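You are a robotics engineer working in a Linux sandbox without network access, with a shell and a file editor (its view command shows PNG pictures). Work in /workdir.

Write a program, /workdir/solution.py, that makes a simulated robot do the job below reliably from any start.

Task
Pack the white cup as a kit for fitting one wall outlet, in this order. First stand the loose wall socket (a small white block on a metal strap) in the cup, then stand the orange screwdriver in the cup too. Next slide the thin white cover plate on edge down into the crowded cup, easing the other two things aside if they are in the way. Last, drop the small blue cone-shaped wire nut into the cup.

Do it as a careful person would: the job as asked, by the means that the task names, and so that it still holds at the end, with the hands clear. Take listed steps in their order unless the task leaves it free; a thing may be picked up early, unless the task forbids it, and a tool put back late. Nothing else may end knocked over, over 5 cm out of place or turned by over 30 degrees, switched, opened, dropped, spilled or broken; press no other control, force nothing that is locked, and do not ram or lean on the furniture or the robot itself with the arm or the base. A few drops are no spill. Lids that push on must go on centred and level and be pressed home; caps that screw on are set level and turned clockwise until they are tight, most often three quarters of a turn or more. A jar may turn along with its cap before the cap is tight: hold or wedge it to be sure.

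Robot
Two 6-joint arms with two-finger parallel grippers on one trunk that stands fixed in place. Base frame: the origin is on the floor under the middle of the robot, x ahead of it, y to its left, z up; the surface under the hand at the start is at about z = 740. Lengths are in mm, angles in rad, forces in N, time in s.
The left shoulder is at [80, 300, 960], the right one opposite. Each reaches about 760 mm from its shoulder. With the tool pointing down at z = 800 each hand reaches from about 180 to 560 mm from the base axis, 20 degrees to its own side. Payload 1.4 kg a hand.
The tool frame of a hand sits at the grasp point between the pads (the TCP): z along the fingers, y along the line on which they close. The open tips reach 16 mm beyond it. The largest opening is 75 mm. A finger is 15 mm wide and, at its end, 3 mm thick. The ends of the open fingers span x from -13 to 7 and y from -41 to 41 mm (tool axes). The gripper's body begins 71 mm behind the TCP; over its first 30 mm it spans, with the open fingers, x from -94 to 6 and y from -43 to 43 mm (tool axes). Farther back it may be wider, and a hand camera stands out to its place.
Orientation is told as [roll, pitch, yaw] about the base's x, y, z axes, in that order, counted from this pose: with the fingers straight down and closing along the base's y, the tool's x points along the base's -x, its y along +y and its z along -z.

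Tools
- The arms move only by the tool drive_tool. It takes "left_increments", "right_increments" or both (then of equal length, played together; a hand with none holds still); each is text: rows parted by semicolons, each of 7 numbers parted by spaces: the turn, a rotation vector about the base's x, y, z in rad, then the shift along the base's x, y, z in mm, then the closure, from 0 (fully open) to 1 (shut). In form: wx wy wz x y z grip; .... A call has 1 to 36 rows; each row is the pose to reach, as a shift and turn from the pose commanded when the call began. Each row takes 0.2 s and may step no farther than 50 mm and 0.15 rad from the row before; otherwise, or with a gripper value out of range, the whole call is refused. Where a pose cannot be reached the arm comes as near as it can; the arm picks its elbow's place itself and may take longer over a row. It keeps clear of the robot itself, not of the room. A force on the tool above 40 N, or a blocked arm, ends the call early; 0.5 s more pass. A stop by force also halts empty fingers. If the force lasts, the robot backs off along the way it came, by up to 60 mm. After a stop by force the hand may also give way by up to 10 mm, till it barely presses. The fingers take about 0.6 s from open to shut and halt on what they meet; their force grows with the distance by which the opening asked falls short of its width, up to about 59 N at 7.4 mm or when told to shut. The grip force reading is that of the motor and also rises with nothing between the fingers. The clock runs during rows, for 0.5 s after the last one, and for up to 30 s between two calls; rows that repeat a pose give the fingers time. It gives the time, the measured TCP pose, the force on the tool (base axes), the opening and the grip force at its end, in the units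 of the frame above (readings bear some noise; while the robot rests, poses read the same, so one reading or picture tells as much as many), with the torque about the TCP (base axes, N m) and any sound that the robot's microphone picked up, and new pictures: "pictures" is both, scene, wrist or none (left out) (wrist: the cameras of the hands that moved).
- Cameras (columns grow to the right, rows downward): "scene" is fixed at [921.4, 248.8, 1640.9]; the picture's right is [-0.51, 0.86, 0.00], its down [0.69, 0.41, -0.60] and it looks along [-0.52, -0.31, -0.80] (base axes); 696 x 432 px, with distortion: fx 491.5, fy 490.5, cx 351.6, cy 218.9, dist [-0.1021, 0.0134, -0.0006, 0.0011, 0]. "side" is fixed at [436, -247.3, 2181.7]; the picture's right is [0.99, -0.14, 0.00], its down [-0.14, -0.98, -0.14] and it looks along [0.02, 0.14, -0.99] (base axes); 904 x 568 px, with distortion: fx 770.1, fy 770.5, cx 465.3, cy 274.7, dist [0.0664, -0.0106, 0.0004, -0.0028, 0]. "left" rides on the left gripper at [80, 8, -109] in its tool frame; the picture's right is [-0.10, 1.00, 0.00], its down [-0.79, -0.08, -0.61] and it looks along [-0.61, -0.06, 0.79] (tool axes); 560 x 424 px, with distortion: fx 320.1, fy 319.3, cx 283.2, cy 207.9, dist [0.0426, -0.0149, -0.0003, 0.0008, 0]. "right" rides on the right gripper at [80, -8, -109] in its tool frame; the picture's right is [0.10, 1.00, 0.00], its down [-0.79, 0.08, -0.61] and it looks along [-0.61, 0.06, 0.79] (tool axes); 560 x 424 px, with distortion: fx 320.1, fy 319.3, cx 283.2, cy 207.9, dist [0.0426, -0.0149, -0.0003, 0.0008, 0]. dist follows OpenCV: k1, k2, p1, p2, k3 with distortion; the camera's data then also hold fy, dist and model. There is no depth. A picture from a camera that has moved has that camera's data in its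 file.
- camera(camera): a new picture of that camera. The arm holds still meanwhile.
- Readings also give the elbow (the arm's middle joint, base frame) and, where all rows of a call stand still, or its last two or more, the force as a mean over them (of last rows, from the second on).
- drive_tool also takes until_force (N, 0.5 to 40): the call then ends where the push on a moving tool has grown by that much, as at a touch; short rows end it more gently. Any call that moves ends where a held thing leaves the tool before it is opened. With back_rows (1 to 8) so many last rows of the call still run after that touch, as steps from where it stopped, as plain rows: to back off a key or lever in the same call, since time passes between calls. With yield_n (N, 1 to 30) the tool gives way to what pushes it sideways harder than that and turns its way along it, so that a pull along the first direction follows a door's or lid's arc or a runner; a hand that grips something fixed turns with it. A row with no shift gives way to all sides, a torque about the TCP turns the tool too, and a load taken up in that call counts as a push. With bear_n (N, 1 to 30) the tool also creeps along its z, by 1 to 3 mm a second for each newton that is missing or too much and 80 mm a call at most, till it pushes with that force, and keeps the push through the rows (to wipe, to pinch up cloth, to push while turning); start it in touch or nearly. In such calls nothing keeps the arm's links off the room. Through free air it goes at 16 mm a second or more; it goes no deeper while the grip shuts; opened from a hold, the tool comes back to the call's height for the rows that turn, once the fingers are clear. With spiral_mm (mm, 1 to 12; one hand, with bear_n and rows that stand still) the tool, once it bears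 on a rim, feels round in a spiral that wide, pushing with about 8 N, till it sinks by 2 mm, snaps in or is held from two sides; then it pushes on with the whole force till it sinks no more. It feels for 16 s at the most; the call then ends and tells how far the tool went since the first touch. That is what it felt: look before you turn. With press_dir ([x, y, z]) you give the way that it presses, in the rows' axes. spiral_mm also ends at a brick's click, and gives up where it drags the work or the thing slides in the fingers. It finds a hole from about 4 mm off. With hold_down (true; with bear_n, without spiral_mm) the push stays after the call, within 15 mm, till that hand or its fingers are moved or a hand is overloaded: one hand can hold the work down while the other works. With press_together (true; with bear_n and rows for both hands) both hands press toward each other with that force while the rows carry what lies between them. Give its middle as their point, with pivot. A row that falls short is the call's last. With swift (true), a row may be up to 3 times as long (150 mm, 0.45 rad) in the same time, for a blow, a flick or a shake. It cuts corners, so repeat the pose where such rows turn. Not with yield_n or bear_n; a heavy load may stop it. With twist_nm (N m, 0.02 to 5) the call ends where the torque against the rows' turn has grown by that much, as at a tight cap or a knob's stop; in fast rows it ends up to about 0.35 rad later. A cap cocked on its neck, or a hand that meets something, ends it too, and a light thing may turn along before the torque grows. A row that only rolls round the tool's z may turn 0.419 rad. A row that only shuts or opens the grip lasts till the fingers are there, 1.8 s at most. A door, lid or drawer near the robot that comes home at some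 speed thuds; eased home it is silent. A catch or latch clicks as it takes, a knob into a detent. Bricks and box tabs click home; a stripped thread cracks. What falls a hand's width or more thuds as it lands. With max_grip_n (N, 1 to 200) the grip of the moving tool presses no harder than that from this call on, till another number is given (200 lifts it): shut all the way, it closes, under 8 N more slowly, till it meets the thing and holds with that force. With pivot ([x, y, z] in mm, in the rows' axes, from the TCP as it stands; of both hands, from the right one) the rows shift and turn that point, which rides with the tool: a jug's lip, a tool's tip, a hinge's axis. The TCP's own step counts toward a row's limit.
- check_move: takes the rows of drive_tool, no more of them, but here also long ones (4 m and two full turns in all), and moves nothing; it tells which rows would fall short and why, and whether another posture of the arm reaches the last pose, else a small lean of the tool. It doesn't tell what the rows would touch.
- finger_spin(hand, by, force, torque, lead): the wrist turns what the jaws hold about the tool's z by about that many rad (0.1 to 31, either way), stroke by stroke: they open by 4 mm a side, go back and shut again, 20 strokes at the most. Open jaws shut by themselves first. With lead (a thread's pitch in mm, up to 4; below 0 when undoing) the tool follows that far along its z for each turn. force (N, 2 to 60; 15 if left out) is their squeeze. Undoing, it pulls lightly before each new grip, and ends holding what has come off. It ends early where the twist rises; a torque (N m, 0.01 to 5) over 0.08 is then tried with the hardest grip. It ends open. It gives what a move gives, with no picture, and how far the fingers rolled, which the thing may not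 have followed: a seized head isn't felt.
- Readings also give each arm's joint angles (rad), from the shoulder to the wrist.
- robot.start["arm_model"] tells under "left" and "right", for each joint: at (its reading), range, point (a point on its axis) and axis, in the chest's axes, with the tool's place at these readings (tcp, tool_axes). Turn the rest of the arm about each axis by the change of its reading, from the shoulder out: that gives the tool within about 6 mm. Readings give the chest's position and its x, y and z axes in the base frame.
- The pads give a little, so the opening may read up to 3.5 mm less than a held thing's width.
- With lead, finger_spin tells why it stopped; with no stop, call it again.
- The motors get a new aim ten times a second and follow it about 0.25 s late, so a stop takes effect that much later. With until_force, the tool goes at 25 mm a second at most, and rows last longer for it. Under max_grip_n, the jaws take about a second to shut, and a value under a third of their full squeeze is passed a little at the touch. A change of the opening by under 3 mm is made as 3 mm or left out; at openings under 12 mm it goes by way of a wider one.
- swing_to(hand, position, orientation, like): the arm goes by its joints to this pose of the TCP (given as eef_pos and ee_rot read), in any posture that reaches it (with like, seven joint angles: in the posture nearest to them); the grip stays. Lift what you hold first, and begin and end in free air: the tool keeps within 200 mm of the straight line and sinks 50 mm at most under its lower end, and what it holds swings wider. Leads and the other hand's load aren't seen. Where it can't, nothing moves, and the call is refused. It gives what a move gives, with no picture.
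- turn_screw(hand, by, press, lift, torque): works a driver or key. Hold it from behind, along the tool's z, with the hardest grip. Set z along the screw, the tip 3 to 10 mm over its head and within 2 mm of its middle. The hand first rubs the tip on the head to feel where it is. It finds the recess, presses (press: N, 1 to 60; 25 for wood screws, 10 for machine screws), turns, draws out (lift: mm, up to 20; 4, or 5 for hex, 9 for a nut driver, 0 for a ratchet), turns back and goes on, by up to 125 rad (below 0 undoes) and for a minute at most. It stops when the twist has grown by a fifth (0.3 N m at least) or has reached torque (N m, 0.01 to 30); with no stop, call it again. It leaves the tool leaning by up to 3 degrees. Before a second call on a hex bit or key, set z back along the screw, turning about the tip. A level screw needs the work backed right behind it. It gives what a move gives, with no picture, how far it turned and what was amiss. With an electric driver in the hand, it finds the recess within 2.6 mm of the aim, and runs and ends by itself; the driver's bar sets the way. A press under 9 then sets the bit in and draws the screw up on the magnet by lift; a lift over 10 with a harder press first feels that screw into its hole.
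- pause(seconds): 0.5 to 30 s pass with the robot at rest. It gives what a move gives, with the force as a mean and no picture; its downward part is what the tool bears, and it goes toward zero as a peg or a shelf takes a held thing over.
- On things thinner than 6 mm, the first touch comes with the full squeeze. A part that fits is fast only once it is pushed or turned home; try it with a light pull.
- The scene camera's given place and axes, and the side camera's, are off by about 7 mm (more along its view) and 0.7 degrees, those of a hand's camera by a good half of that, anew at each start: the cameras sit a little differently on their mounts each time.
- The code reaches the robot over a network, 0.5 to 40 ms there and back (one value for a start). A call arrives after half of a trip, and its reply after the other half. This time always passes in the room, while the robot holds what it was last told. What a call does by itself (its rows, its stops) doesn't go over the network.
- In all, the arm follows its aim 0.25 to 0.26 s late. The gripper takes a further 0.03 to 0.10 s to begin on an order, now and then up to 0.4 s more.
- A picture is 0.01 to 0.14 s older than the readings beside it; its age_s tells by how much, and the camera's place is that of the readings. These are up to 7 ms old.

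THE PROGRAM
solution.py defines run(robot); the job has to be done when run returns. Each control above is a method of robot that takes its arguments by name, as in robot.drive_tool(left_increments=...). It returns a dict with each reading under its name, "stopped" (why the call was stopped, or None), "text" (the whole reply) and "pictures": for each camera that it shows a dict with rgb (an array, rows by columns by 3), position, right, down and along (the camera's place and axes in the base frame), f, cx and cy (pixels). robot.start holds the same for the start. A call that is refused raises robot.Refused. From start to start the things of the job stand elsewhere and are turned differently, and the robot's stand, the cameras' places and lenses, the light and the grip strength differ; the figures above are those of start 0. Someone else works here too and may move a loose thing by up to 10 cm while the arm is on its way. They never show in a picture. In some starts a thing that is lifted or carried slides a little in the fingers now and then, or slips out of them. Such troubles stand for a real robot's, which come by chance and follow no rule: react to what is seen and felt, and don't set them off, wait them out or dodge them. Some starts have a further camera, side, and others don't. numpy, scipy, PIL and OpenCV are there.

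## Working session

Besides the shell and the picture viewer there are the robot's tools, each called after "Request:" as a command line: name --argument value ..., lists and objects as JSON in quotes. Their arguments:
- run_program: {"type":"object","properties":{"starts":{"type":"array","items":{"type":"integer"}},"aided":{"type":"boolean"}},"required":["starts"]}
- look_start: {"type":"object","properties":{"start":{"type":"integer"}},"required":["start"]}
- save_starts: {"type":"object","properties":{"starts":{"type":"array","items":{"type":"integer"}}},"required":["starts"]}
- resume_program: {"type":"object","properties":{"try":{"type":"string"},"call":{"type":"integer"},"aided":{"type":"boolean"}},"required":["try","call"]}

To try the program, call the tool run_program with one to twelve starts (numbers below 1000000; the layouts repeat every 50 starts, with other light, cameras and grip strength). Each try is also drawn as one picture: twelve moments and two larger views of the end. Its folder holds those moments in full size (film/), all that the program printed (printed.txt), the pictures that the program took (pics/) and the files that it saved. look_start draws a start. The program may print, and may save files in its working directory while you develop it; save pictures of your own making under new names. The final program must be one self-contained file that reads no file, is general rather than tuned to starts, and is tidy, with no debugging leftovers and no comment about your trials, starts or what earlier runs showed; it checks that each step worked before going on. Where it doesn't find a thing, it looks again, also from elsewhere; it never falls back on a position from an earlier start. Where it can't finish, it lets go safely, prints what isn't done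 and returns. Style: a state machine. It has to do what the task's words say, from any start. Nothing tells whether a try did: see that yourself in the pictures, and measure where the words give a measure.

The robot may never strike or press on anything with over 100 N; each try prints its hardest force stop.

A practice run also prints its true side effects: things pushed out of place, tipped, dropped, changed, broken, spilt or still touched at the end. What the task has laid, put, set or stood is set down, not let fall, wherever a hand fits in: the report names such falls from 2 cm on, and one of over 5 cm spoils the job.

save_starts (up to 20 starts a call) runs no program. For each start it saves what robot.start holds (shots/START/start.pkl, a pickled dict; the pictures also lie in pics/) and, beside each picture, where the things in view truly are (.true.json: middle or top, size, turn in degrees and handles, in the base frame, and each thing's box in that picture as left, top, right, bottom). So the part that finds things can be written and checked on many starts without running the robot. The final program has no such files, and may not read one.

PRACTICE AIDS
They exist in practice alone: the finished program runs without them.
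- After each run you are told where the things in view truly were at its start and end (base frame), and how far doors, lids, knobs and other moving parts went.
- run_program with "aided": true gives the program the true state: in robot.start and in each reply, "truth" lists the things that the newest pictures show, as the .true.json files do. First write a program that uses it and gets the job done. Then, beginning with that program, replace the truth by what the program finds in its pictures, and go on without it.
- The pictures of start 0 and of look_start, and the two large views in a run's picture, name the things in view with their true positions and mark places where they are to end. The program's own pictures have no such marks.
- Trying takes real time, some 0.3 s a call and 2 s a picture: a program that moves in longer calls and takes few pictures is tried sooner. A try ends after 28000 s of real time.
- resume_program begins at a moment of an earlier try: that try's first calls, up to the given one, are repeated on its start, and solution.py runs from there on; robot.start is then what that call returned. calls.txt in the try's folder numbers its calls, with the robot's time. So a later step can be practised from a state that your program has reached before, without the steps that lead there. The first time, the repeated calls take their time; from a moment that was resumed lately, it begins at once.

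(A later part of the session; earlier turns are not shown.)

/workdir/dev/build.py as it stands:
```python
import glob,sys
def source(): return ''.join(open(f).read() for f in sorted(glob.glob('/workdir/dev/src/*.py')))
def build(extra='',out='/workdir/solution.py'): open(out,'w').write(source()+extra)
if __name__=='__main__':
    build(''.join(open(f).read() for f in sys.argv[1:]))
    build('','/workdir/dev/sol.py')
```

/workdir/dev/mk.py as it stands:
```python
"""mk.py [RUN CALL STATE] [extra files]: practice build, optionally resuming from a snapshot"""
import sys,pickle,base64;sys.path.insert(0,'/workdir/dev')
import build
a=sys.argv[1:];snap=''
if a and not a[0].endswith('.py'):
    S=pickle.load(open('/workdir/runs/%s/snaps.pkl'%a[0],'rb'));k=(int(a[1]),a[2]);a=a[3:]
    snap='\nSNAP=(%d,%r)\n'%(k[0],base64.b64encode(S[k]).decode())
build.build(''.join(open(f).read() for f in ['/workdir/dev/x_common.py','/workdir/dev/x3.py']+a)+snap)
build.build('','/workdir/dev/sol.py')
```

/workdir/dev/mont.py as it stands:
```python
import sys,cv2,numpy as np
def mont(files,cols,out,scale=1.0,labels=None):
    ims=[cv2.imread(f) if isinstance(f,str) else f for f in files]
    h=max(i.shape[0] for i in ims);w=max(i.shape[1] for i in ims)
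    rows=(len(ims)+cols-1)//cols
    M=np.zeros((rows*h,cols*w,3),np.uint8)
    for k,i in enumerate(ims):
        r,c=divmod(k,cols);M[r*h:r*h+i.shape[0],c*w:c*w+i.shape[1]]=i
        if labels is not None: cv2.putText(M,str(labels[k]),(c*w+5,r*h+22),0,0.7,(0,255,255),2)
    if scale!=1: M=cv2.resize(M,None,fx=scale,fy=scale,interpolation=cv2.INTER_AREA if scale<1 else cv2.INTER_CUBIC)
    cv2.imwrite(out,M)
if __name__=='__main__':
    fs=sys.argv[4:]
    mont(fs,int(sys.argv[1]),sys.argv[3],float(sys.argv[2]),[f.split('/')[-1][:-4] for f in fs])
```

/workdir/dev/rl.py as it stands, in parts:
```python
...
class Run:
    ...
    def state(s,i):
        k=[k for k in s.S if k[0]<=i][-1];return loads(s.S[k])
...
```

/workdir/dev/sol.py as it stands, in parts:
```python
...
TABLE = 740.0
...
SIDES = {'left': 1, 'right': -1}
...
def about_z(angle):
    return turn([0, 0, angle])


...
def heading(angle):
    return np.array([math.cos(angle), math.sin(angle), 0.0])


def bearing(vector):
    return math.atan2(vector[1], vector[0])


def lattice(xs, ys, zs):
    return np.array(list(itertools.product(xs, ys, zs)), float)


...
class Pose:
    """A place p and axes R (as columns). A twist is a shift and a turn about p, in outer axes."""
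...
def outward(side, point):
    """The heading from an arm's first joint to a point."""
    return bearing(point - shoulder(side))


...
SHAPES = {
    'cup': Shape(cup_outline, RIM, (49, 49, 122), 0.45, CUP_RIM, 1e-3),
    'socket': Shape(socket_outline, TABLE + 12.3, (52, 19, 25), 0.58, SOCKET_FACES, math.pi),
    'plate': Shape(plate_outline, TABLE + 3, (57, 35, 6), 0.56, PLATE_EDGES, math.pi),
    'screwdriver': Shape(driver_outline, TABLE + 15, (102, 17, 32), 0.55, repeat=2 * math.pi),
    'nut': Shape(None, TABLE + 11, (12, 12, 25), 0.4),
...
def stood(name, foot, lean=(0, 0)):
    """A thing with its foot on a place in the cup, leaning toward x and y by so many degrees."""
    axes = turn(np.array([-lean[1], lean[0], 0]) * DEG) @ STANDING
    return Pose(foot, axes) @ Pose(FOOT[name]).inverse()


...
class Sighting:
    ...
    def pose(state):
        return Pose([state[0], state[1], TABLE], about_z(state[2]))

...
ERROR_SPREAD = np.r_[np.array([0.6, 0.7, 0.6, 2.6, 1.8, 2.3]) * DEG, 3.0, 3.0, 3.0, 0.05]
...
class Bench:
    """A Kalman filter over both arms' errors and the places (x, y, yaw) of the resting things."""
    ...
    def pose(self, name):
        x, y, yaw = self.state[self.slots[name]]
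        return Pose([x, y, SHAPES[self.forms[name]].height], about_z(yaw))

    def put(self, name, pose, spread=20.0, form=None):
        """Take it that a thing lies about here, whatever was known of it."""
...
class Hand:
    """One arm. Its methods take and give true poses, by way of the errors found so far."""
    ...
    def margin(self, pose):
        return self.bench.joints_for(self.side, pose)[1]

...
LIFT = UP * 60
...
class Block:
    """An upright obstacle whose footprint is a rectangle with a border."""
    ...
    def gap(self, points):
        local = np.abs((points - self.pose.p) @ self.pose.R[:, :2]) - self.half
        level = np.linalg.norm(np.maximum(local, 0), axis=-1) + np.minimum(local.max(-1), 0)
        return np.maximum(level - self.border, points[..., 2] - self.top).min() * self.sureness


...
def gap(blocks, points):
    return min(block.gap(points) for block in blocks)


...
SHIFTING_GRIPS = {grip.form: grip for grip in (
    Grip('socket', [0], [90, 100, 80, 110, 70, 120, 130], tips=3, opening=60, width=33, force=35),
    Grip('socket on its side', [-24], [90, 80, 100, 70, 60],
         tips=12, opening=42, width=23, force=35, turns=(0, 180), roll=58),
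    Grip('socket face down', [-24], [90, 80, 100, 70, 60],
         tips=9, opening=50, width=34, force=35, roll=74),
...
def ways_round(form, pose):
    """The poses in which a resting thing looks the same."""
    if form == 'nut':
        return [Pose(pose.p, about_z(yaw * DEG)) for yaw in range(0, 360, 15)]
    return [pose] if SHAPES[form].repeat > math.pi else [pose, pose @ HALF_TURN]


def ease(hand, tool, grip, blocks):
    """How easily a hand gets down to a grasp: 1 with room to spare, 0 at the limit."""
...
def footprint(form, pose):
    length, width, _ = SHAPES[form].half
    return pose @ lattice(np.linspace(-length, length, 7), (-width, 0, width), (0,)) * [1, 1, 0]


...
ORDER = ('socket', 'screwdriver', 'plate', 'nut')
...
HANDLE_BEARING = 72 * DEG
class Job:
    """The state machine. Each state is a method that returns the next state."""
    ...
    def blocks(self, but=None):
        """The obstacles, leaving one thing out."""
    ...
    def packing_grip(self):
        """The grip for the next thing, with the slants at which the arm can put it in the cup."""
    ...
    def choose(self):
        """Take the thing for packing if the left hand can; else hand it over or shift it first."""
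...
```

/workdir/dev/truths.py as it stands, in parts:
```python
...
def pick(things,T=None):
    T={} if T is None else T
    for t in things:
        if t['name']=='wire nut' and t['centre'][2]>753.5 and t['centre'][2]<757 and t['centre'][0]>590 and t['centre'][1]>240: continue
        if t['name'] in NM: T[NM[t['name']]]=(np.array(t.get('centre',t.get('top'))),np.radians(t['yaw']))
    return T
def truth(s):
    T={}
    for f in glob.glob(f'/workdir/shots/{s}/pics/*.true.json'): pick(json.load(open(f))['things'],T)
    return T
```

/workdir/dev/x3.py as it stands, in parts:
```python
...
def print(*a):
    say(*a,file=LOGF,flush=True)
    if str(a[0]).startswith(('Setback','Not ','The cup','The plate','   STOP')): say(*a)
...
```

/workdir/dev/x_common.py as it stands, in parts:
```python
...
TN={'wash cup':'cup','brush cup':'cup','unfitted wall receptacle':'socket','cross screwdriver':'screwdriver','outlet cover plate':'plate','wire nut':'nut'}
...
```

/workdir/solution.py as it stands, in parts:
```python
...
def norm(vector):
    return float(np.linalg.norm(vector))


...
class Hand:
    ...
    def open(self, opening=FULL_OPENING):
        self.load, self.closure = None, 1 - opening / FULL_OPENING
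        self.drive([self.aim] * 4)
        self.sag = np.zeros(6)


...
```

```bash
cd /workdir; cat dev/rl.py; cat dev/truths.py; cat dev/slips.py; cat dev/verify.py; cat dev/x_common.py dev/x3.py; ls runs/072_start9387; cat runs/072_start9387/printed.txt
```

```text
"""helpers to read practice logs"""
import sys,pickle;sys.path.insert(0,'/workdir/dev')
exec(open('/workdir/dev/sol.py').read());exec(open('/workdir/dev/x_common.py').read())
from mont import mont
def overlay(pic,v,rows,pad=25,size=420,dots=True,box=None):
    px,n=v.edges(rows);a=v.agreement(rows,px,n,v.field(0));sh=v.shows(rows[:,:3])
    h,w=pic['rgb'].shape[:2]
    lo=np.clip(px.min(0)-pad,0,[w-20,h-20]).astype(int);hi=np.clip(px.max(0)+pad,lo+20,[w,h]).astype(int)
    if box: lo,hi=np.array(box[:2]),np.array(box[2:])
    im=(255*(pic['rgb'][lo[1]:hi[1],lo[0]:hi[0],::-1]/255)**.7).astype(np.uint8);k=size/max(im.shape[:2])
    im=cv2.resize(im,None,fx=k,fy=k,interpolation=cv2.INTER_CUBIC)
    for p,s,q in zip((px-lo+.5)*k-.5,a,sh):
        if dots: cv2.circle(im,(int(round(p[0])),int(round(p[1]))),1,(255,0,0) if not q else (0,220,0) if s>.4 else (0,200,255) if s>-.2 else (0,0,255),-1)
    return im
def rdp(r,s):
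    a,p,y=r[s+'_ee_rot'];return Pose(r[s+'_eef_pos'],about_z(y)@about_y(p)@about_x(a)@FINGERS_DOWN)
class Run:
    def __init__(s,name):
        s.name=name;s.L=pickle.load(open('/workdir/runs/%s/log.pkl'%name,'rb'));s.S=pickle.load(open('/workdir/runs/%s/snaps.pkl'%name,'rb'));s.T=open('/workdir/runs/%s/trace.txt'%name).read().split('\n')
    def state(s,i):
        k=[k for k in s.S if k[0]<=i][-1];return loads(s.S[k])
    def hand(s,side,i):
        _,J,H,*_=s.state(i);h=Hand.__new__(Hand);h.__dict__.update(H[side]);h.bench=J['bench'];h.J=J
        for k,kw,r in s.L[:i+1]:
            if k=='drive_tool': h.take_readings(r)
            if k=='camera' and kw['camera']==side: h.picture=r['pictures'][side];h.read=camera_pose(h.picture)@h.given_mount.inverse()
        return h
    def truth(s,i,name):
        for k,kw,r in s.L[i::-1]:
            for t in r.get('truth') or []:
                c=t.get('centre',t.get('top'))
                if TN.get(t['name'])==name and not(name=='nut' and 753.5<c[2]<757 and c[0]>590 and c[1]>240): return t
    def calls(s,tag):
        return [int(l.split()[0][1:]) for l in s.T if l.strip().startswith('#') and l.split()[1]==tag]
    def name_at(s,i): return s.state(i)[1]['todo'][0]
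import pickle,json,glob,numpy as np
NM={'wash cup':'cup','brush cup':'cup','unfitted wall receptacle':'socket','cross screwdriver':'driver','outlet cover plate':'plate','wire nut':'nut','flagging tape':'tape','laser level':'laser'}
def pick(things,T=None):
    T={} if T is None else T
    for t in things:
        if t['name']=='wire nut' and t['centre'][2]>753.5 and t['centre'][2]<757 and t['centre'][0]>590 and t['centre'][1]>240: continue
        if t['name'] in NM: T[NM[t['name']]]=(np.array(t.get('centre',t.get('top'))),np.radians(t['yaw']))
    return T
def truth(s):
    T={}
    for f in glob.glob(f'/workdir/shots/{s}/pics/*.true.json'): pick(json.load(open(f))['things'],T)
    return T
exec(open('/workdir/dev/rl.py').read())
import glob
for f in sorted(glob.glob('/workdir/runs/0*/trace.txt')):
    if 'left the tool' not in open(f).read() and 'slipped' not in open(f).read(): continue
    run=f.split('/')[-2]
    try: R=Run(run)
    except Exception: continue
    for i,(k,kw,r) in enumerate(R.L):
        if 'left the tool' in (r.get('stopped') or ''):
            if not [k for k in R.S if k[0]<i]: continue
            side='left' if 'left_increments' in kw else 'right';st=[k for k in R.S if k[0]<i][-1];name=loads(R.S[st])[1]['todo'][0]
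            g=max(j for j in range(i) if R.L[j][0]=='drive_tool' and R.L[j][1].get('max_grip_n',0)>5)
            after=[j for j in range(i+1,len(R.L)) if R.L[j][0]=='camera'][:1]
            t0=R.truth(g,name);t1=R.truth(after[0],name) if after else t0
            print(run,i,st[1],name,side,r['stopped'][:18],'of',len(kw[side+'_increments'].split(';')),'dt %.1f'%(r['clock']-R.L[g][2]['clock']),'moved',(np.array(r[side+'_eef_pos'])-R.L[g][2][side+'_eef_pos']).round(),'land',np.array(t1['centre'])-t0['centre'],'tilt',t1['tilt'])
"""verify.py RUN...: last true places relative to the cup"""
exec(open('/workdir/dev/rl.py').read())
for run in sys.argv[1:]:
    R=Run(run);n=len(R.L)-1;c=R.truth(n,'cup');c0=R.truth(3,'cup');cp=np.array(c.get('top',c.get('centre')))[:2];o='%s cup moved %.0f'%(run,norm(cp-np.array(c0.get('top',c0.get('centre')))[:2]))
    for m in ORDER:
        t=R.truth(n,m);when=max(i for i in range(n+1) if any(x is t for x in R.L[i][2].get('truth') or []))
        o+=' | %s r%.0f z%.0f t%s'%(m[:3],norm(t['centre'][:2]-cp),t['centre'][2]-744,t.get('tilt'))+(' (-%d)'%(n-when) if n-when>4 else '')
    print(o)

import re

# ===== practice only =====
import pickle, os
np.set_printoptions(precision=1, suppress=True, linewidth=200)
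TN={'wash cup':'cup','brush cup':'cup','unfitted wall receptacle':'socket','cross screwdriver':'screwdriver','outlet cover plate':'plate','wire nut':'nut'}
import io
class PK(pickle.Pickler):
    def persistent_id(s,o): return o.__name__ if isinstance(o,type) and globals().get(o.__name__) is o else None
class UP_(pickle.Unpickler):
    def persistent_load(s,n): return globals()[n]
def dumps(o): f=io.BytesIO();PK(f).dump(o);return f.getvalue()
def loads(b):
    o=UP_(io.BytesIO(b)).load();J=o[1];[h.setdefault('missed',[]) for h in o[2].values()];J.setdefault('misses',0);J.setdefault('easings',0);J.setdefault('proud',0.0);J.setdefault('lost_at',np.zeros(3))
    if not hasattr(J['bench'],'forms'): J['bench'].forms={n:n for n in FORMS};J['hints']={}
    if J['pick'] and not hasattr(J['pick'].grip,'form'): J['pick'].grip.form=J['pick'].grip.name;J['pick'].grip.roll=0
    return o
class Spy:
    def __init__(s,robot):
        s.rb=robot;s.start=robot.start;s.Refused=robot.Refused;s.log=[('start',{},robot.start)];s.T={};s.raw={};s.note(robot.start);s.last=robot.start
    def note(s,r):
        for t in r.get('truth') or []:
            if t['name'] not in TN: continue
            c=t.get('centre',t.get('top'));n=TN[t['name']]
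            if n=='nut' and 753.5<c[2]<757 and c[0]>590 and c[1]>240 and t.get('tilt',0)<2: continue
            s.raw[n]=t;s.T[n]=Pose([c[0],c[1],RIM if n=='cup' else c[2]],about_z((t['yaw']+(90 if n in('plate','socket') else 0))*DEG))
    def __getattr__(s,k):
        def f(**kw):
            r=getattr(s.rb,k)(**kw);s.log.append((k,kw,r));s.note(r)
            if 'clock' in r: s.last=r
            if r.get('stopped'): print('   STOP',len(s.log)-1,r['stopped'])
            return r
        return f
    def tell(s,tag,*names):
        s.camera(camera='side' if 'side' in s.start['pictures'] else 'scene')
        if not s.raw: return
        for n in names:
            t=s.raw[n];c=np.array(t.get('centre',t.get('top')))
            print('   T',tag,n,c if n=='cup' else c-np.r_[s.T['cup'].p[:2],0],'yaw',t['yaw'],'tilt',t.get('tilt'),t.get('foot_top_z'))
    snaps={}
    def snap(s,job,k):
        H={n:{a:b for a,b in h.__dict__.items() if a not in('robot','picture')} for n,h in job.hands.items()}
        J={a:b for a,b in job.__dict__.items() if a not in('robot','hands','left','right') and not callable(b)}
        o=job.bench.__dict__.pop('observe',None)
        s.snaps[len(s.log)-1+s.base,k]=dumps((k,J,H,s.T,s.raw,{n:{a:(b.shape if a=='rgb' else b) for a,b in h.picture.items()} for n,h in job.hands.items()},list(s.start['pictures'])))
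        if o: job.bench.observe=o
    base=0
    def save(s): pickle.dump(s.log,open('log.pkl','wb'));pickle.dump(s.snaps,open('snaps.pkl','wb'))

SNAP=None
def restore(cls,spy):
    import base64
    spy.base,data=SNAP;k,J,H,spy.T,spy.raw,P,cams=loads(base64.b64decode(data))
    job=cls.__new__(cls);job.__dict__.update(J);job.robot=spy;job.hands={};spy.start=dict(spy.start,pictures=dict.fromkeys(cams))
    for n,d in H.items():
        h=job.hands[n]=Hand.__new__(Hand);h.__dict__.update(d);h.robot=spy;h.picture=dict(P[n],rgb=np.zeros(P[n]['rgb'],np.uint8))
    job.left,job.right=job.hands['left'],job.hands['right'];job.first=k
    return job

STATES='begin follow_cup find_cup locate choose approach grasp shift hand_over carry align stand_socket stand_screwdriver slide_plate ease_aside leave_plate drop_nut inspect recover finish survey'.split()
LOGF=open('trace.txt','w');say=print
def print(*a):
    say(*a,file=LOGF,flush=True)
    if str(a[0]).startswith(('Setback','Not ','The cup','The plate','   STOP')): say(*a)
class TJob(Job):
    def run(s):
        spy=s.robot
        for k in [k for k in dir(Job) if k in STATES]:
            def w(f=getattr(s,k),k=k):
                print('%3d %5.0fs %s %s'%(len(spy.log)-1+spy.base,spy.last.get('clock',0),k,s.todo[0] if s.todo else ''));spy.snap(s,k);return f()
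            setattr(s,k,w)
        o=s.bench.observe
        def obs(name,seen,side,read):
            pre=seen.pose.p-s.bench.pose(name).p;ok=o(name,seen,side,read)
            print('      #%d see %s %.2f/%.2f'%(len(spy.log)-1,seen.form,seen.score,seen.share),'' if ok else 'REJECTED','pre',pre,'err',(s.bench.pose(name).p-spy.T[name].p)[:2] if name in spy.T else '');return ok
        s.bench.observe=obs
        if hasattr(s,'first'): s.begin=getattr(s,s.__dict__.pop('first'))
        Job.run(s)
    def sight(s,hand,name,radius,*a):
        ok=Job.sight(s,hand,name,radius,*a)
        if not ok:
            view=a[0](hand.view()) if a else hand.view()
            e=s.bench.pose(name);print('      #%d MISS'%(len(s.robot.log)-1),name,radius,['%.2f %s'%(x.score,x.form) for x in s.sightings(view,name,np.array([e.p[:2]-radius,e.p[:2]+radius]),e)[:2]])
        return ok
    def incup(s,*names):
        spy=s.robot
        if not spy.raw: return ''
        c=spy.raw['cup'];C=Pose([*spy.T['cup'].p[:2],FLOOR],about_z(s.facing));out='cup err %s %s'%((s.cup_frame().inverse()@C.p*-1)[:2],'z%d'%c['top'][2] if c.get('top',[0,0,744])[2]>744 else '')
        for n in names:
            t=spy.raw[n];c=C.inverse()@np.array(t.get('centre',t.get('top')));out+=' | %s %s t%s'%(n[:3],c.round().astype(int),t.get('tilt'))
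            if n=='screwdriver' and t.get('handles'): d=C.inverse()@np.array(t['handles'][0]);out+=' h%s b%.0f'%(d.round().astype(int),math.degrees(bearing(d-c)))
        return out
    def inhand(s,h,name,P):
        t=s.robot.raw.get(name);o='est c %s slant %.1f'%(P.p,math.degrees(math.atan2(P.R[0,0],P.R[2,0])))
        if t:
            c=h.pose.inverse()@np.array(t.get('centre',t.get('top')));o+=' TRUE c %s'%c
            if name=='screwdriver' and t.get('handles'): d=c-h.pose.inverse()@np.array(t['handles'][0]);o+=' slant %.1f'%math.degrees(math.atan2(d[0],d[2]))
            else: o+=' tilt %s est %.0f'%(t.get('tilt'),math.degrees(math.acos((h.pose@P).R[2,2])))
        return o
    def trace(s,tag,*a):
        spy=s.robot;n='      #%d '%(len(spy.log)-1)+tag
        if tag=='load':
            t=a[0].load.pose.twist_to(a[1].pose);print(n,'%.2f/%.2f still %.2f'%(a[1].score,a[1].share,a[2].score),t[:3],np.degrees(t[3:]),s.inhand(a[0],a[0].load.name,a[1].pose))
        elif tag=='meet':
            t=a[2].twist_to(a[1].pose);print(n,'%.2f/%.2f'%(a[1].score,a[1].share),t[:3],np.degrees(t[3:]),s.inhand(a[0],'screwdriver',a[1].pose))
        elif tag=='watch':
            t=(a[2]@a[0].load.pose).twist_to(a[1].pose);C=a[1].pose
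            print(n,'%.2f/%.2f'%(a[1].score,a[1].share),t[:3],np.degrees(t[3:]),'mid',C.p,'lean %.1f'%math.degrees(-C.R[0,0]),s.incup(a[0].load.name))
        elif tag=='choose': print(n,'%.2f'%a[0],s.pick and (s.pick.side,s.pick.grasp.p.round(),round(math.degrees(math.acos(s.pick.grasp.R[0,2])))),s.spot and s.spot.p)
        elif tag in('at grasp','shifted'): print(n,'off',a[1].R.T@(a[0].pose.p-a[1].p),'z %.1f'%(a[0].pose.p-a[1].p)[2],spy.last[a[0].side+'_ft_force'])
        elif tag=='gripped': print(n,a[0].opening,spy.last[a[0].side+'_finger_force'])
        elif tag=='inspect': print(n,a[1] and '%.2f/%.2f mid %s lean %s'%(a[1].score,a[1].share,a[1].pose.p.round(),np.degrees(-a[1].pose.R[:2,0]).round()),s.incup(*[m for m in ORDER if m not in s.todo[1:]][::-1]))
        elif tag=='note': print(n,*a)
        else:
            h=a[0];L=h.load;C=s.cup_frame().inverse()@h.pose@L.pose
            print(n,'foot',(C@FOOT[L.name]).round().astype(int),'mid',C.p.round().astype(int),s.incup(*[m for m in ORDER if m not in s.todo[1:]][::-1]))
def run(robot):
    spy=Spy(robot)
    try: (restore(TJob,spy) if SNAP else TJob(spy)).run()
    except Exception:
        import traceback;print(traceback.format_exc());raise
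    finally: spy.save()
calls.txt
film
film.png
pics
printed.txt
solution.py
Setback: the socket is not seen where it was
Setback: no hand can get at the socket
Setback: no hand can get at the socket
Setback: no hand can get at the socket
Setback: no hand can get at the socket
Not seen to be packed: socket, screwdriver, plate, nut
```

View /workdir/runs/072_start9387/film.png

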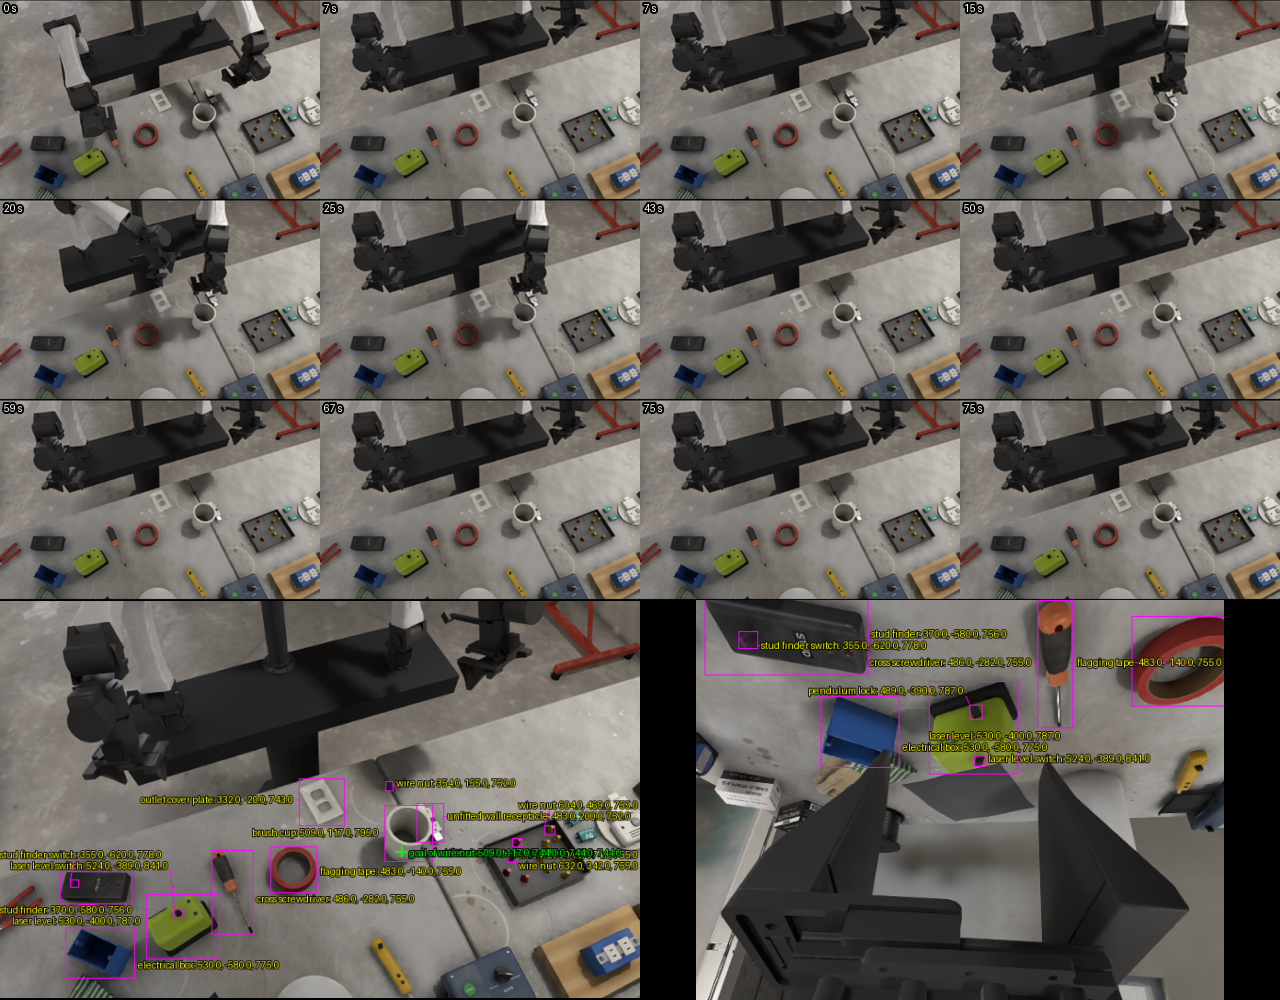

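```bash
cd /workdir; python3 dev/mk.py; cp dev/final_072.py solution.py; cat > dev/moves.py <<'E'
exec(open('/workdir/dev/rl.py').read())
import glob
seen=set()
for f in sorted(glob.glob('/workdir/runs/0*/log.pkl')):
    run=f.split('/')[-2]
    try: L=pickle.load(open(f,'rb'))
    except Exception: continue
    last={};touched=0
    for i,(k,kw,r) in enumerate(L):
        if k=='drive_tool' and kw.get('max_grip_n',0)>5: touched=i
        for t in r.get('truth') or []:
            if t['name'] not in TN or t['name']=='wash cup': continue
            n=TN[t['name']];c=np.array(t.get('centre',t.get('top')))
            if n=='nut' and 753.5<c[2]<757 and c[0]>590 and c[1]>240: continue
            if n in last:
                j,t0=last[n];c0=np.array(t0.get('centre',t0.get('top')))
                if norm(c-c0)>18 and abs(c[2]-c0[2])<2 and not any(L[m][0]=='drive_tool' and L[m][1].get('max_grip_n',0)>5 for m in range(max(j-1,0),i+1)) and c[2]<800:
                    key=(n,*c.round(),*c0.round())
                    if key not in seen: seen.add(key);print(run,i,n,c0[:2],'->',c[:2],'d %.0f'%norm(c-c0),'dyaw %.0f'%math.remainder(t['yaw']-t0['yaw'],360))
            last[n]=(i,t)
E
python3 dev/moves.py; nproc; ls shots | wc -l
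```

```text
2
50Traceback (most recent call last):
  File "/workdir/dev/moves.py", line 9, in <module>
    for i,(k,kw,r) in enumerate(L):
          ^^^^^^^^
ValueError: not enough values to unpack (expected 3, got 2)
```

```bash
cd /workdir; sed -i 's/    last={};touched=0/    if not isinstance(L,list) or len(L[0])!=3: continue\n    last={};touched=0/' dev/moves.py; time python3 dev/moves.py
```

```text
025_start0 10 socket [534. 245.] -> [605. 244.] d 71 dyaw -1
025_start0 98 socket [689.  -5.] -> [707. -19.] d 23 dyaw 2
025_start0 98 cup [686.  -2.] -> [703. -16.] d 22 dyaw 2
026_start26 57 socket [467. 309.] -> [471. 367.] d 58 dyaw 0
026_start35 45 socket [459. 258.] -> [410. 308.] d 70 dyaw -1
026_start4 14 socket [424. 350.] -> [483. 385.] d 69 dyaw 2
027_start11 14 socket [460. 399.] -> [503. 342.] d 71 dyaw 0
027_start11 16 socket [503. 342.] -> [520. 319.] d 29 dyaw -1
027_start12 42 screwdriver [ 458. -288.] -> [ 457. -201.] d 87 dyaw -4
027_start8 41 screwdriver [ 401. -158.] -> [ 407. -250.] d 92 dyaw -1
028_start17 109 plate [315.  95.] -> [319. 163.] d 68 dyaw -2
028_start18 57 screwdriver [ 348. -326.] -> [ 400. -320.] d 52 dyaw -2
028_start19 45 screwdriver [ 392. -251.] -> [ 409. -321.] d 72 dyaw -1
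028_start21 93 plate [382.  40.] -> [345.  87.] d 60 dyaw 2
028_start29 12 socket [496. 353.] -> [494. 415.] d 62 dyaw 2
031_start31 10 socket [351. 385.] -> [354. 334.] d 51 dyaw 0
031_start31 41 nut [433. 321.] -> [618. 484.] d 247 dyaw -90
035_start1004 10 socket [424. 350.] -> [479. 331.] d 58 dyaw 1
035_start1013 82 plate [331. 221.] -> [329. 170.] d 51 dyaw 0
035_start1019 29 socket [568. 253.] -> [617. 308.] d 74 dyaw 1
037_start2000 12 socket [534. 245.] -> [439. 255.] d 96 dyaw -1
037_start2003 105 plate [376. 163.] -> [401. 104.] d 64 dyaw 3
037_start2009 14 socket [297. 400.] -> [336. 309.] d 99 dyaw 1
037_start2018 12 socket [443. 379.] -> [382. 371.] d 62 dyaw -1
037_start2018 14 socket [379. 371.] -> [361. 369.] d 18 dyaw -1
037_start2030 41 screwdriver [ 332. -136.] -> [ 340. -191.] d 56 dyaw 0
038_start3005 131 plate [371.  40.] -> [358. -18.] d 59 dyaw 0
038_start3008 44 screwdriver [ 401. -158.] -> [ 433. -172.] d 35 dyaw 0
038_start3011 12 socket [460. 399.] -> [512. 370.] d 60 dyaw -2
038_start3014 62 screwdriver [ 488. -232.] -> [ 449. -283.] d 64 dyaw 0
038_start3014 64 screwdriver [ 445. -288.] -> [ 430. -310.] d 27 dyaw 0
038_start3017 14 socket [450. 227.] -> [473. 155.] d 76 dyaw 1
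038_start3023 48 screwdriver [ 376. -110.] -> [ 369. -176.] d 66 dyaw -8
038_start3032 59 screwdriver [ 377. -342.] -> [ 411. -404.] d 71 dyaw 0
038_start3035 48 screwdriver [ 444. -241.] -> [ 494. -274.] d 60 dyaw -1
038_start3035 50 screwdriver [ 503. -279.] -> [ 517. -293.] d 20 dyaw 1
048_start40 47 socket [457. 168.] -> [387. 207.] d 80 dyaw -5
048_start4027 12 socket [339.  69.] -> [397.  85.] d 60 dyaw -3
048_start4040 81 screwdriver [ 377. -385.] -> [ 451. -321.] d 98 dyaw 0
048_start4042 49 screwdriver [ 518. -203.] -> [ 570. -260.] d 77 dyaw -4
048_start4043 93 plate [325. -64.] -> [ 308. -119.] d 58 dyaw 0
050_start2000 12 socket [534. 245.] -> [592. 225.] d 61 dyaw 0
062_start7055 78 cup [580.  70.] -> [597.  63.] d 18 dyaw 5
066_start6090 59 socket [694. -90.] -> [677. -79.] d 20 dyaw -1
066_start6090 59 cup [690. -88.] -> [673. -77.] d 20 dyaw -1
070_start8747 14 socket [372. 277.] -> [311. 310.] d 69 dyaw 3
071_start6090 42 socket [675. -77.] -> [656. -65.] d 22 dyaw 2
071_start6090 42 cup [671. -73.] -> [652. -61.] d 22 dyaw 1
071_start6090 95 socket [652. -60.] -> [635. -47.] d 21 dyaw 4
071_start6090 95 cup [648. -55.] -> [630. -42.] d 22 dyaw 4
073_start9111 14 socket [460. 399.] -> [434. 465.] d 71 dyaw 0
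real	0m8.086s
user	0m2.587s
sys	0m2.237s
```

```bash
cd /workdir; cat > dev/t_moved.py <<'E'
"""t_moved.py SEED N [half]: how often a thing moved by 5-10 cm leaves no pick"""
exec(open('/workdir/dev/rl.py').read())
from truths import truth
import time,os
def mkh(k,b):
    h=Hand.__new__(Hand);h.side=k;h.bench=b;h.missed=[];return h
N={'cup':'cup','socket':'socket','plate':'plate','screwdriver':'driver','nut':'nut'}
def setup(s,name,shift=(0,0),seed=None):
    T=truth(s);P={n:Pose([*T[k][0][:2],SHAPES[n].height],about_z(T[k][1]+(math.pi/2 if n in('plate','socket') else 0))) for n,k in N.items()}
    j=Job.__new__(Job);j.bench=b=Bench();j.hands={k:mkh(k,b) for k in SIDES};j.left,j.right=j.hands.values();j.packed={};j.todo=list(ORDER)
    if seed is not None: b.state[:20]+=np.random.default_rng(seed).normal(size=20)*np.r_[ERROR_SPREAD,ERROR_SPREAD]
    for n,p in P.items(): b.put(n,p)
    b.clutter['tape']=Pose(T['tape'][0])
    if 'laser' in T: b.clutter['laser level']=Pose(T['laser'][0],about_z(T['laser'][1]))
    j.near_edge=min(footprint(n,p)[:,0].min() for n,p in P.items() if n!='cup');j.facing=outward('left',P['cup'].p);j.side=max((1,-1),key=j.room_for_handle)
    j.W=[0];j.trace=lambda t,w:j.W.__setitem__(0,w)
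    while j.name!=name:
        n=j.name;b.known.discard(n);j.todo.pop(0)
        if n=='screwdriver': w=heading(j.side*HANDLE_BEARING);j.packed[n]=stood(n,-30*w,27.5*w)
    p=P[name]+[*shift,0];b.put(name,p);j.P=P;j.T=T
    return j
def free(j,name,clear=12):
    p=j.bench.pose(name);l,w,_=SHAPES[name].half
    pts=p@lattice(np.linspace(-l,l,15),np.linspace(-w,w,5),(0,))*[1,1,0]
    pk=j.packed;j.packed={};bl=j.blocks(but=name)[3:];j.packed=pk
    return gap(bl,pts)>clear and pts[:,0].min()>j.near_edge-12
if __name__=='__main__' and sys.argv[1:]:
    r=np.random.default_rng(int(sys.argv[1]));out=[]
    for rep in range(int(sys.argv[2])):
      for s in range(50):
        for name in sys.argv[3:] or ('socket','screwdriver','plate'):
            for _ in range(50):
                d=(heading(r.uniform(0,6.283))*r.uniform(50,100))[:2].round();seed=int(r.integers(1e6));j=setup(s,name,d,seed)
                if free(j,name): break
            else: continue
            t=time.time()
            try: j.choose();w=j.W[0]
            except Trouble: w=-1
            out.append((s,name,tuple(d),seed,w));p=j.bench.pose(name)
            if w<0.25: print(s,name,d,seed,'w %.2f'%w,'at',p.p[:2],'yaw %.0f'%math.degrees(bearing(p.R[:,0])),'cup',j.P['cup'].p[:2]-p.p[:2],'%.1fs'%(time.time()-t),flush=True)
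    pickle.dump(out,open('/tmp/moved_%s.pkl'%sys.argv[1],'wb'))
    for name in ORDER:
        w=np.array([o[4] for o in out if o[1]==name])
        if len(w): print(name,len(w),'none',(w<0).sum(),'poor',((w>=0)&(w<.25)).sum())
E
export OMP_NUM_THREADS=1; (time python3 dev/t_moved.py 1 2) > /tmp/m1.txt 2>&1 & (time python3 dev/t_moved.py 2 2) > /tmp/m2.txt 2>&1; wait; cat /tmp/m1.txt /tmp/m2.txt
```

```text
32 socket [-22. -83.] 762766 w 0.23 at [517.  93.] yaw -165 cup [  92. -157.] 0.1s
33 socket [ 79. -53.] 685850 w -1.00 at [707. 312.] yaw -119 cup [ -35. -269.] 0.0s
37 screwdriver [ 66. -18.] 294581 w -1.00 at [ 552. -300.] yaw 8 cup [-43. 417.] 0.0s
49 socket [ 85. -18.] 545754 w -1.00 at [624. 447.] yaw -53 cup [  26. -376.] 0.0s
socket 100 none 2 poor 1
screwdriver 100 none 1 poor 0
plate 99 none 0 poor 0

real	0m44.182s
user	0m43.452s
sys	0m0.083s
6 plate [ 79. -13.] 45059 w 0.17 at [449. 170.] yaw -57 cup [87. 64.] 0.2s
33 socket [ 75. -36.] 609007 w -1.00 at [703. 329.] yaw -119 cup [ -31. -286.] 0.0s
2 socket [ 15. -78.] 330264 w 0.11 at [503. 225.] yaw -35 cup [109. -95.] 0.1s
33 socket [63. 68.] 667909 w -1.00 at [691. 433.] yaw -119 cup [ -19. -390.] 0.0s
socket 100 none 2 poor 1
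screwdriver 100 none 0 poor 0
plate 98 none 0 poor 1

real	0m53.247s
user	0m52.863s
sys	0m0.064s
```

```bash
cd /workdir; cat > dev/t_why.py <<'E'
import sys;A=sys.argv[1:];sys.argv=sys.argv[:1]
exec(open('/workdir/dev/t_moved.py').read())
j=setup(int(A[0]),A[1],(float(A[2]),float(A[3])),int(A[4]) if A[4:] else None);name=A[1]
print({n:(p.p[:2],round(math.degrees(bearing(p.R[:,0])))) for n,p in j.P.items()},j.bench.pose(name).p,j.near_edge)
bl=j.blocks(but=name)
for tag,grip in (('pack',j.packing_grip()),('shift',SHIFTING_GRIPS[name])):
  for h in j.hands.values():
    for th in ways_round(name,j.bench.pose(name)):
        for g in grip.grasps:
            t=th@g
            if h.margin(t)>-0.1: print(tag,h.side,round(math.degrees(bearing(th.R[:,0]))),g.p.round(),round(math.degrees(math.acos(g.R[0,2]))),'m %.2f %.2f'%(h.margin(t),h.margin(t+LIFT)),'gap %.0f'%gap(bl,t@grip.bulk),'blk',int(np.argmin([b.gap(t@grip.bulk) for b in bl])),'ease %.2f'%ease(h,t,grip,bl))
try: j.choose();print(j.W,j.pick.side,j.spot and j.spot.p)
except Trouble as e: print(e)
E
python3 - <<'E'
import sys;sys.path.insert(0,'/workdir/dev')
from truths import truth
print(truth(37))
E
```

```text
{'socket': (array([410., 219., 752.]), np.float64(1.6231562043547265)), 'cup': (array([509., 117., 795.]), np.float64(-1.5184364492350666)), 'driver': (array([ 486., -282.,  755.]), np.float64(0.13962634015954636)), 'plate': (array([332., -20., 743.]), np.float64(1.6755160819145565)), 'nut': (array([354., 155., 752.]), np.float64(-1.0821041362364843)), 'laser': (array([ 530., -400.,  787.]), np.float64(-1.3089969389957472)), 'tape': (array([ 483., -140.,  755.]), np.float64(-1.5707963267948966))}
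```

```bash
cd /workdir; python3 dev/t_why.py 37 socket 73 -19; cat dev/lib.py | head -30; ls runs/072_start9387/pics | head -40
```

```text
{'cup': (array([509., 117.]), -87), 'socket': (array([410., 219.]), -177), 'plate': (array([332., -20.]), -174), 'screwdriver': (array([ 486., -282.]), 8), 'nut': (array([354., 155.]), -62)} [483.  200.  752.3] 271.65375574964054
pack right 3 [-53.   0.  14.] 62 m -0.09 -0.09 gap 10 blk 3 ease -0.66
pack right 3 [-52.   0.  14.] 65 m -0.09 -0.09 gap 13 blk 3 ease -0.66
pack right 3 [-54.   0.  14.] 58 m -0.10 -0.10 gap 5 blk 3 ease -0.68
pack right 3 [-51.   0.  13.] 68 m -0.10 -0.10 gap 16 blk 3 ease -0.68
shift left -177 [-0.  0.  7.] 90 m 0.43 0.37 gap -17 blk 5 ease -0.55
shift left -177 [3. 0. 8.] 100 m 0.71 0.65 gap -17 blk 5 ease -0.58
shift left -177 [-3.  0.  9.] 80 m 0.13 0.07 gap -13 blk 5 ease -0.42
shift left -177 [5. 0. 8.] 110 m 0.97 0.91 gap -16 blk 5 ease -0.53
shift left -177 [8. 0. 8.] 120 m 1.05 1.11 gap -17 blk 5 ease -0.57
shift left -177 [10.  0.  7.] 130 m 0.86 0.90 gap -11 blk 5 ease -0.31
no hand can get at the socket
import numpy as np, pickle, cv2
from scipy.spatial.transform import Rotation as Ro
np.set_printoptions(precision=1,suppress=True,linewidth=200)
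R0=np.diag([-1.,1,-1])
def rv(v): return Ro.from_rotvec(np.array(v,float)).as_matrix()
def vr(R): return Ro.from_matrix(R).as_rotvec()
def Rx(a): return rv([a,0,0])
def Ry(a): return rv([0,a,0])
def Rz(a): return rv([0,0,a])
def rpy2R(e): return Ro.from_euler('xyz',e).as_matrix()@R0
def R2rpy(R): return Ro.from_matrix(R@R0).as_euler('xyz')
def unit(v): v=np.array(v,float); return v/np.linalg.norm(v)
SG={'left':1,'right':-1}
LIM=np.array([[-2.58309,3.01942],[-1.53589,2.05949],[0.03491,3.05433],[-1.53589,1.53589],[0.03491,3.10669],[-2.05949,2.05949]])
def fk(side,q):
    s=SG[side]
    P=np.array([[60,300*s,919],[80,300*s,960],[80,300*s,1224],[325,300*s,1284],[399,300*s,1284],[434.3,300*s,1284],[565.3,300*s,1240]],float)
    A=np.array([[0,0,-s],[0,1,0],[0,1,0],[0,1,0],[0,0,-s],[-s,0,0]],float)
    R=np.array([[0,0,1],[0,1,0],[-1,0,0]],float)
    d=np.array(q)-[0,0,np.pi/2,0,np.pi/2,0]
    for i in range(6):
        r=rv(A[i]*d[i]);P[i+1:]=(P[i+1:]-P[i])@r.T+P[i];A[i+1:]=A[i+1:]@r.T;R=r@R
    return P[-1],R,P,A
L1,L2,A2=264.,np.hypot(245,60),np.arctan2(60,245)
def ik(side,p,R):
    """returns q, margin (rad to nearest limit; negative if unreachable)"""
    s=SG[side]
    P=np.array(p)-166.3*R[:,2]-44*R[:,0]
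    a=np.arctan2(P[1]-300*s,P[0]-60)
    Rl=Rz(-a)@R; z=Rl[:,2]
000_left.json
000_left.png
000_right.json
000_right.png
000_scene.json
000_scene.png
000_side.json
000_side.png
004_scene.json
004_scene.png
005_side.json
005_side.png
008_left.json
008_left.png
011_right.json
011_right.png
015_left.json
015_left.png
018_left.json
018_left.png
020_left.json
020_left.png
025_left.json
025_left.png
029_left.json
029_left.png
033_left.json
033_left.png
037_left.json
037_left.png
```

```bash
cd /workdir; python3 - <<'E'
s=open('dev/t_moved.py').read()
s=s.replace("    return gap(bl,pts)>clear","    if 'laser' in j.T: bl.append(Block(Pose(j.T['laser'][0]+[130,790,0]),78,105,0,TABLE+25))\n    return gap(bl,pts)>clear")
open('dev/t_moved.py','w').write(s)
E
export OMP_NUM_THREADS=1; (time python3 dev/t_moved.py 3 14) > /tmp/m1.txt 2>&1 & (time python3 dev/t_moved.py 4 14) > /tmp/m2.txt 2>&1; wait; cat /tmp/m1.txt /tmp/m2.txt | sort -k2,2 -k1,1n
```

```text
sys	0m0.210s
sys	0m0.251s
user	5m27.408s
user	5m3.904s
real	5m30.461s
real	5m6.468s
plate 687 none 4 poor 6
plate 688 none 5 poor 4
screwdriver 700 none 1 poor 0
screwdriver 700 none 3 poor 0
socket 700 none 10 poor 4
socket 700 none 6 poor 2
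6 plate [74. 16.] 526795 w -1.00 at [444. 199.] yaw -57 cup [92. 35.] 0.1s
6 plate [76. -7.] 287340 w 0.23 at [446. 176.] yaw -57 cup [90. 58.] 0.2s
6 plate [79. -8.] 424701 w 0.10 at [449. 175.] yaw -57 cup [87. 59.] 0.1s
20 plate [83.  7.] 578779 w 0.19 at [560. 218.] yaw -161 cup [ 65. -85.] 0.1s
33 plate [ 76. -19.] 68259 w 0.14 at [576.  -3.] yaw 133 cup [96. 46.] 0.2s
35 plate [48. 14.] 391208 w -1.00 at [500.   4.] yaw 0 cup [-9. 96.] 0.1s
35 plate [52.  6.] 610388 w -1.00 at [504.  -4.] yaw 0 cup [-13. 104.] 0.1s
35 plate [57.  5.] 955945 w -1.00 at [509.  -5.] yaw 0 cup [-18. 105.] 0.1s
35 plate [65.  6.] 441001 w -1.00 at [517.  -4.] yaw 0 cup [-26. 104.] 2.1s
35 plate [68.  6.] 697256 w -1.00 at [520.  -4.] yaw 0 cup [-29. 104.] 1.7s
35 plate [68.  8.] 135626 w 0.01 at [520.  -2.] yaw 0 cup [-29. 102.] 0.1s
35 plate [70.  6.] 316259 w -1.00 at [522.  -4.] yaw 0 cup [-31. 104.] 1.6s
35 plate [71.  2.] 426293 w 0.06 at [523.  -8.] yaw 0 cup [-32. 108.] 3.6s
35 plate [82.  8.] 629 w 0.16 at [534.  -2.] yaw 0 cup [-43. 102.] 2.4s
35 plate [85. -0.] 597511 w 0.09 at [537. -10.] yaw 0 cup [-46. 110.] 0.2s
35 plate [88. 12.] 480689 w -1.00 at [540.   2.] yaw 0 cup [-49.  98.] 0.1s
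35 plate [90. -3.] 427560 w 0.23 at [542. -13.] yaw 0 cup [-51. 113.] 2.3s
35 plate [97. 12.] 250407 w -1.00 at [549.   2.] yaw 0 cup [-58.  98.] 0.0s
48 plate [ 59. -28.] 114850 w 0.01 at [421.   2.] yaw 128 cup [84. 57.] 8.2s
37 screwdriver [ 50. -23.] 939112 w -1.00 at [ 536. -305.] yaw 8 cup [-27. 422.] 0.0s
37 screwdriver [ 59. -22.] 729237 w -1.00 at [ 545. -304.] yaw 8 cup [-36. 421.] 0.0s
44 screwdriver [91. 32.] 740645 w -1.00 at [ 568. -142.] yaw 114 cup [ 70. 298.] 0.0s
44 screwdriver [92. 12.] 132014 w -1.00 at [ 569. -162.] yaw 114 cup [ 69. 318.] 0.0s
3 socket [ 21. -51.] 14750 w 0.07 at [560. 266.] yaw 162 cup [  -1. -104.] 0.1s
3 socket [ 47. -70.] 708350 w -1.00 at [586. 247.] yaw 162 cup [-27. -85.] 0.0s
3 socket [ 52. -60.] 3168 w 0.16 at [591. 257.] yaw 162 cup [-32. -95.] 0.1s
5 socket [ 63. -20.] 353886 w -1.00 at [577. 159.] yaw 23 cup [  3. -89.] 0.0s
5 socket [-14. -51.] 544982 w -1.00 at [500. 128.] yaw 23 cup [ 80. -58.] 0.0s
5 socket [-22. -49.] 812988 w 0.05 at [492. 130.] yaw 23 cup [ 88. -60.] 0.1s
5 socket [63.  5.] 768908 w 0.24 at [577. 184.] yaw 23 cup [   3. -114.] 0.1s
5 socket [92. -3.] 601544 w -1.00 at [606. 176.] yaw 23 cup [ -26. -106.] 0.0s
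8 socket [ 69. -17.] 695436 w -1.00 at [581. 369.] yaw -85 cup [  10. -301.] 0.0s
8 socket [ 73. -10.] 707136 w -1.00 at [585. 376.] yaw -85 cup [   6. -308.] 0.0s
8 socket [ 75. -66.] 60616 w -1.00 at [587. 320.] yaw -85 cup [   4. -252.] 0.0s
8 socket [ 96. -20.] 235290 w -1.00 at [608. 366.] yaw -85 cup [ -17. -298.] 0.0s
8 socket [61. -3.] 318719 w -1.00 at [573. 383.] yaw -85 cup [  18. -315.] 0.0s
8 socket [79. 28.] 76445 w -1.00 at [591. 414.] yaw -85 cup [   0. -346.] 0.0s
37 socket [ 52. -19.] 879668 w -1.00 at [462. 200.] yaw -177 cup [ 47. -83.] 0.0s
37 socket [57. -5.] 22239 w 0.02 at [467. 214.] yaw -177 cup [ 42. -97.] 0.1s
38 socket [ 92. -10.] 178649 w 0.13 at [503. 213.] yaw 0 cup [ 59. -91.] 0.1s
38 socket [ 98. -11.] 495241 w -1.00 at [509. 212.] yaw 0 cup [ 53. -90.] 0.0s
49 socket [34. 74.] 182494 w -1.00 at [573. 539.] yaw -53 cup [  77. -468.] 0.0s
49 socket [42. 82.] 119588 w -1.00 at [581. 547.] yaw -53 cup [  69. -476.] 0.0s
49 socket [54. 33.] 640160 w -1.00 at [593. 498.] yaw -53 cup [  57. -427.] 0.0s
49 socket [76. 60.] 82702 w -1.00 at [615. 525.] yaw -53 cup [  35. -454.] 0.0s
```

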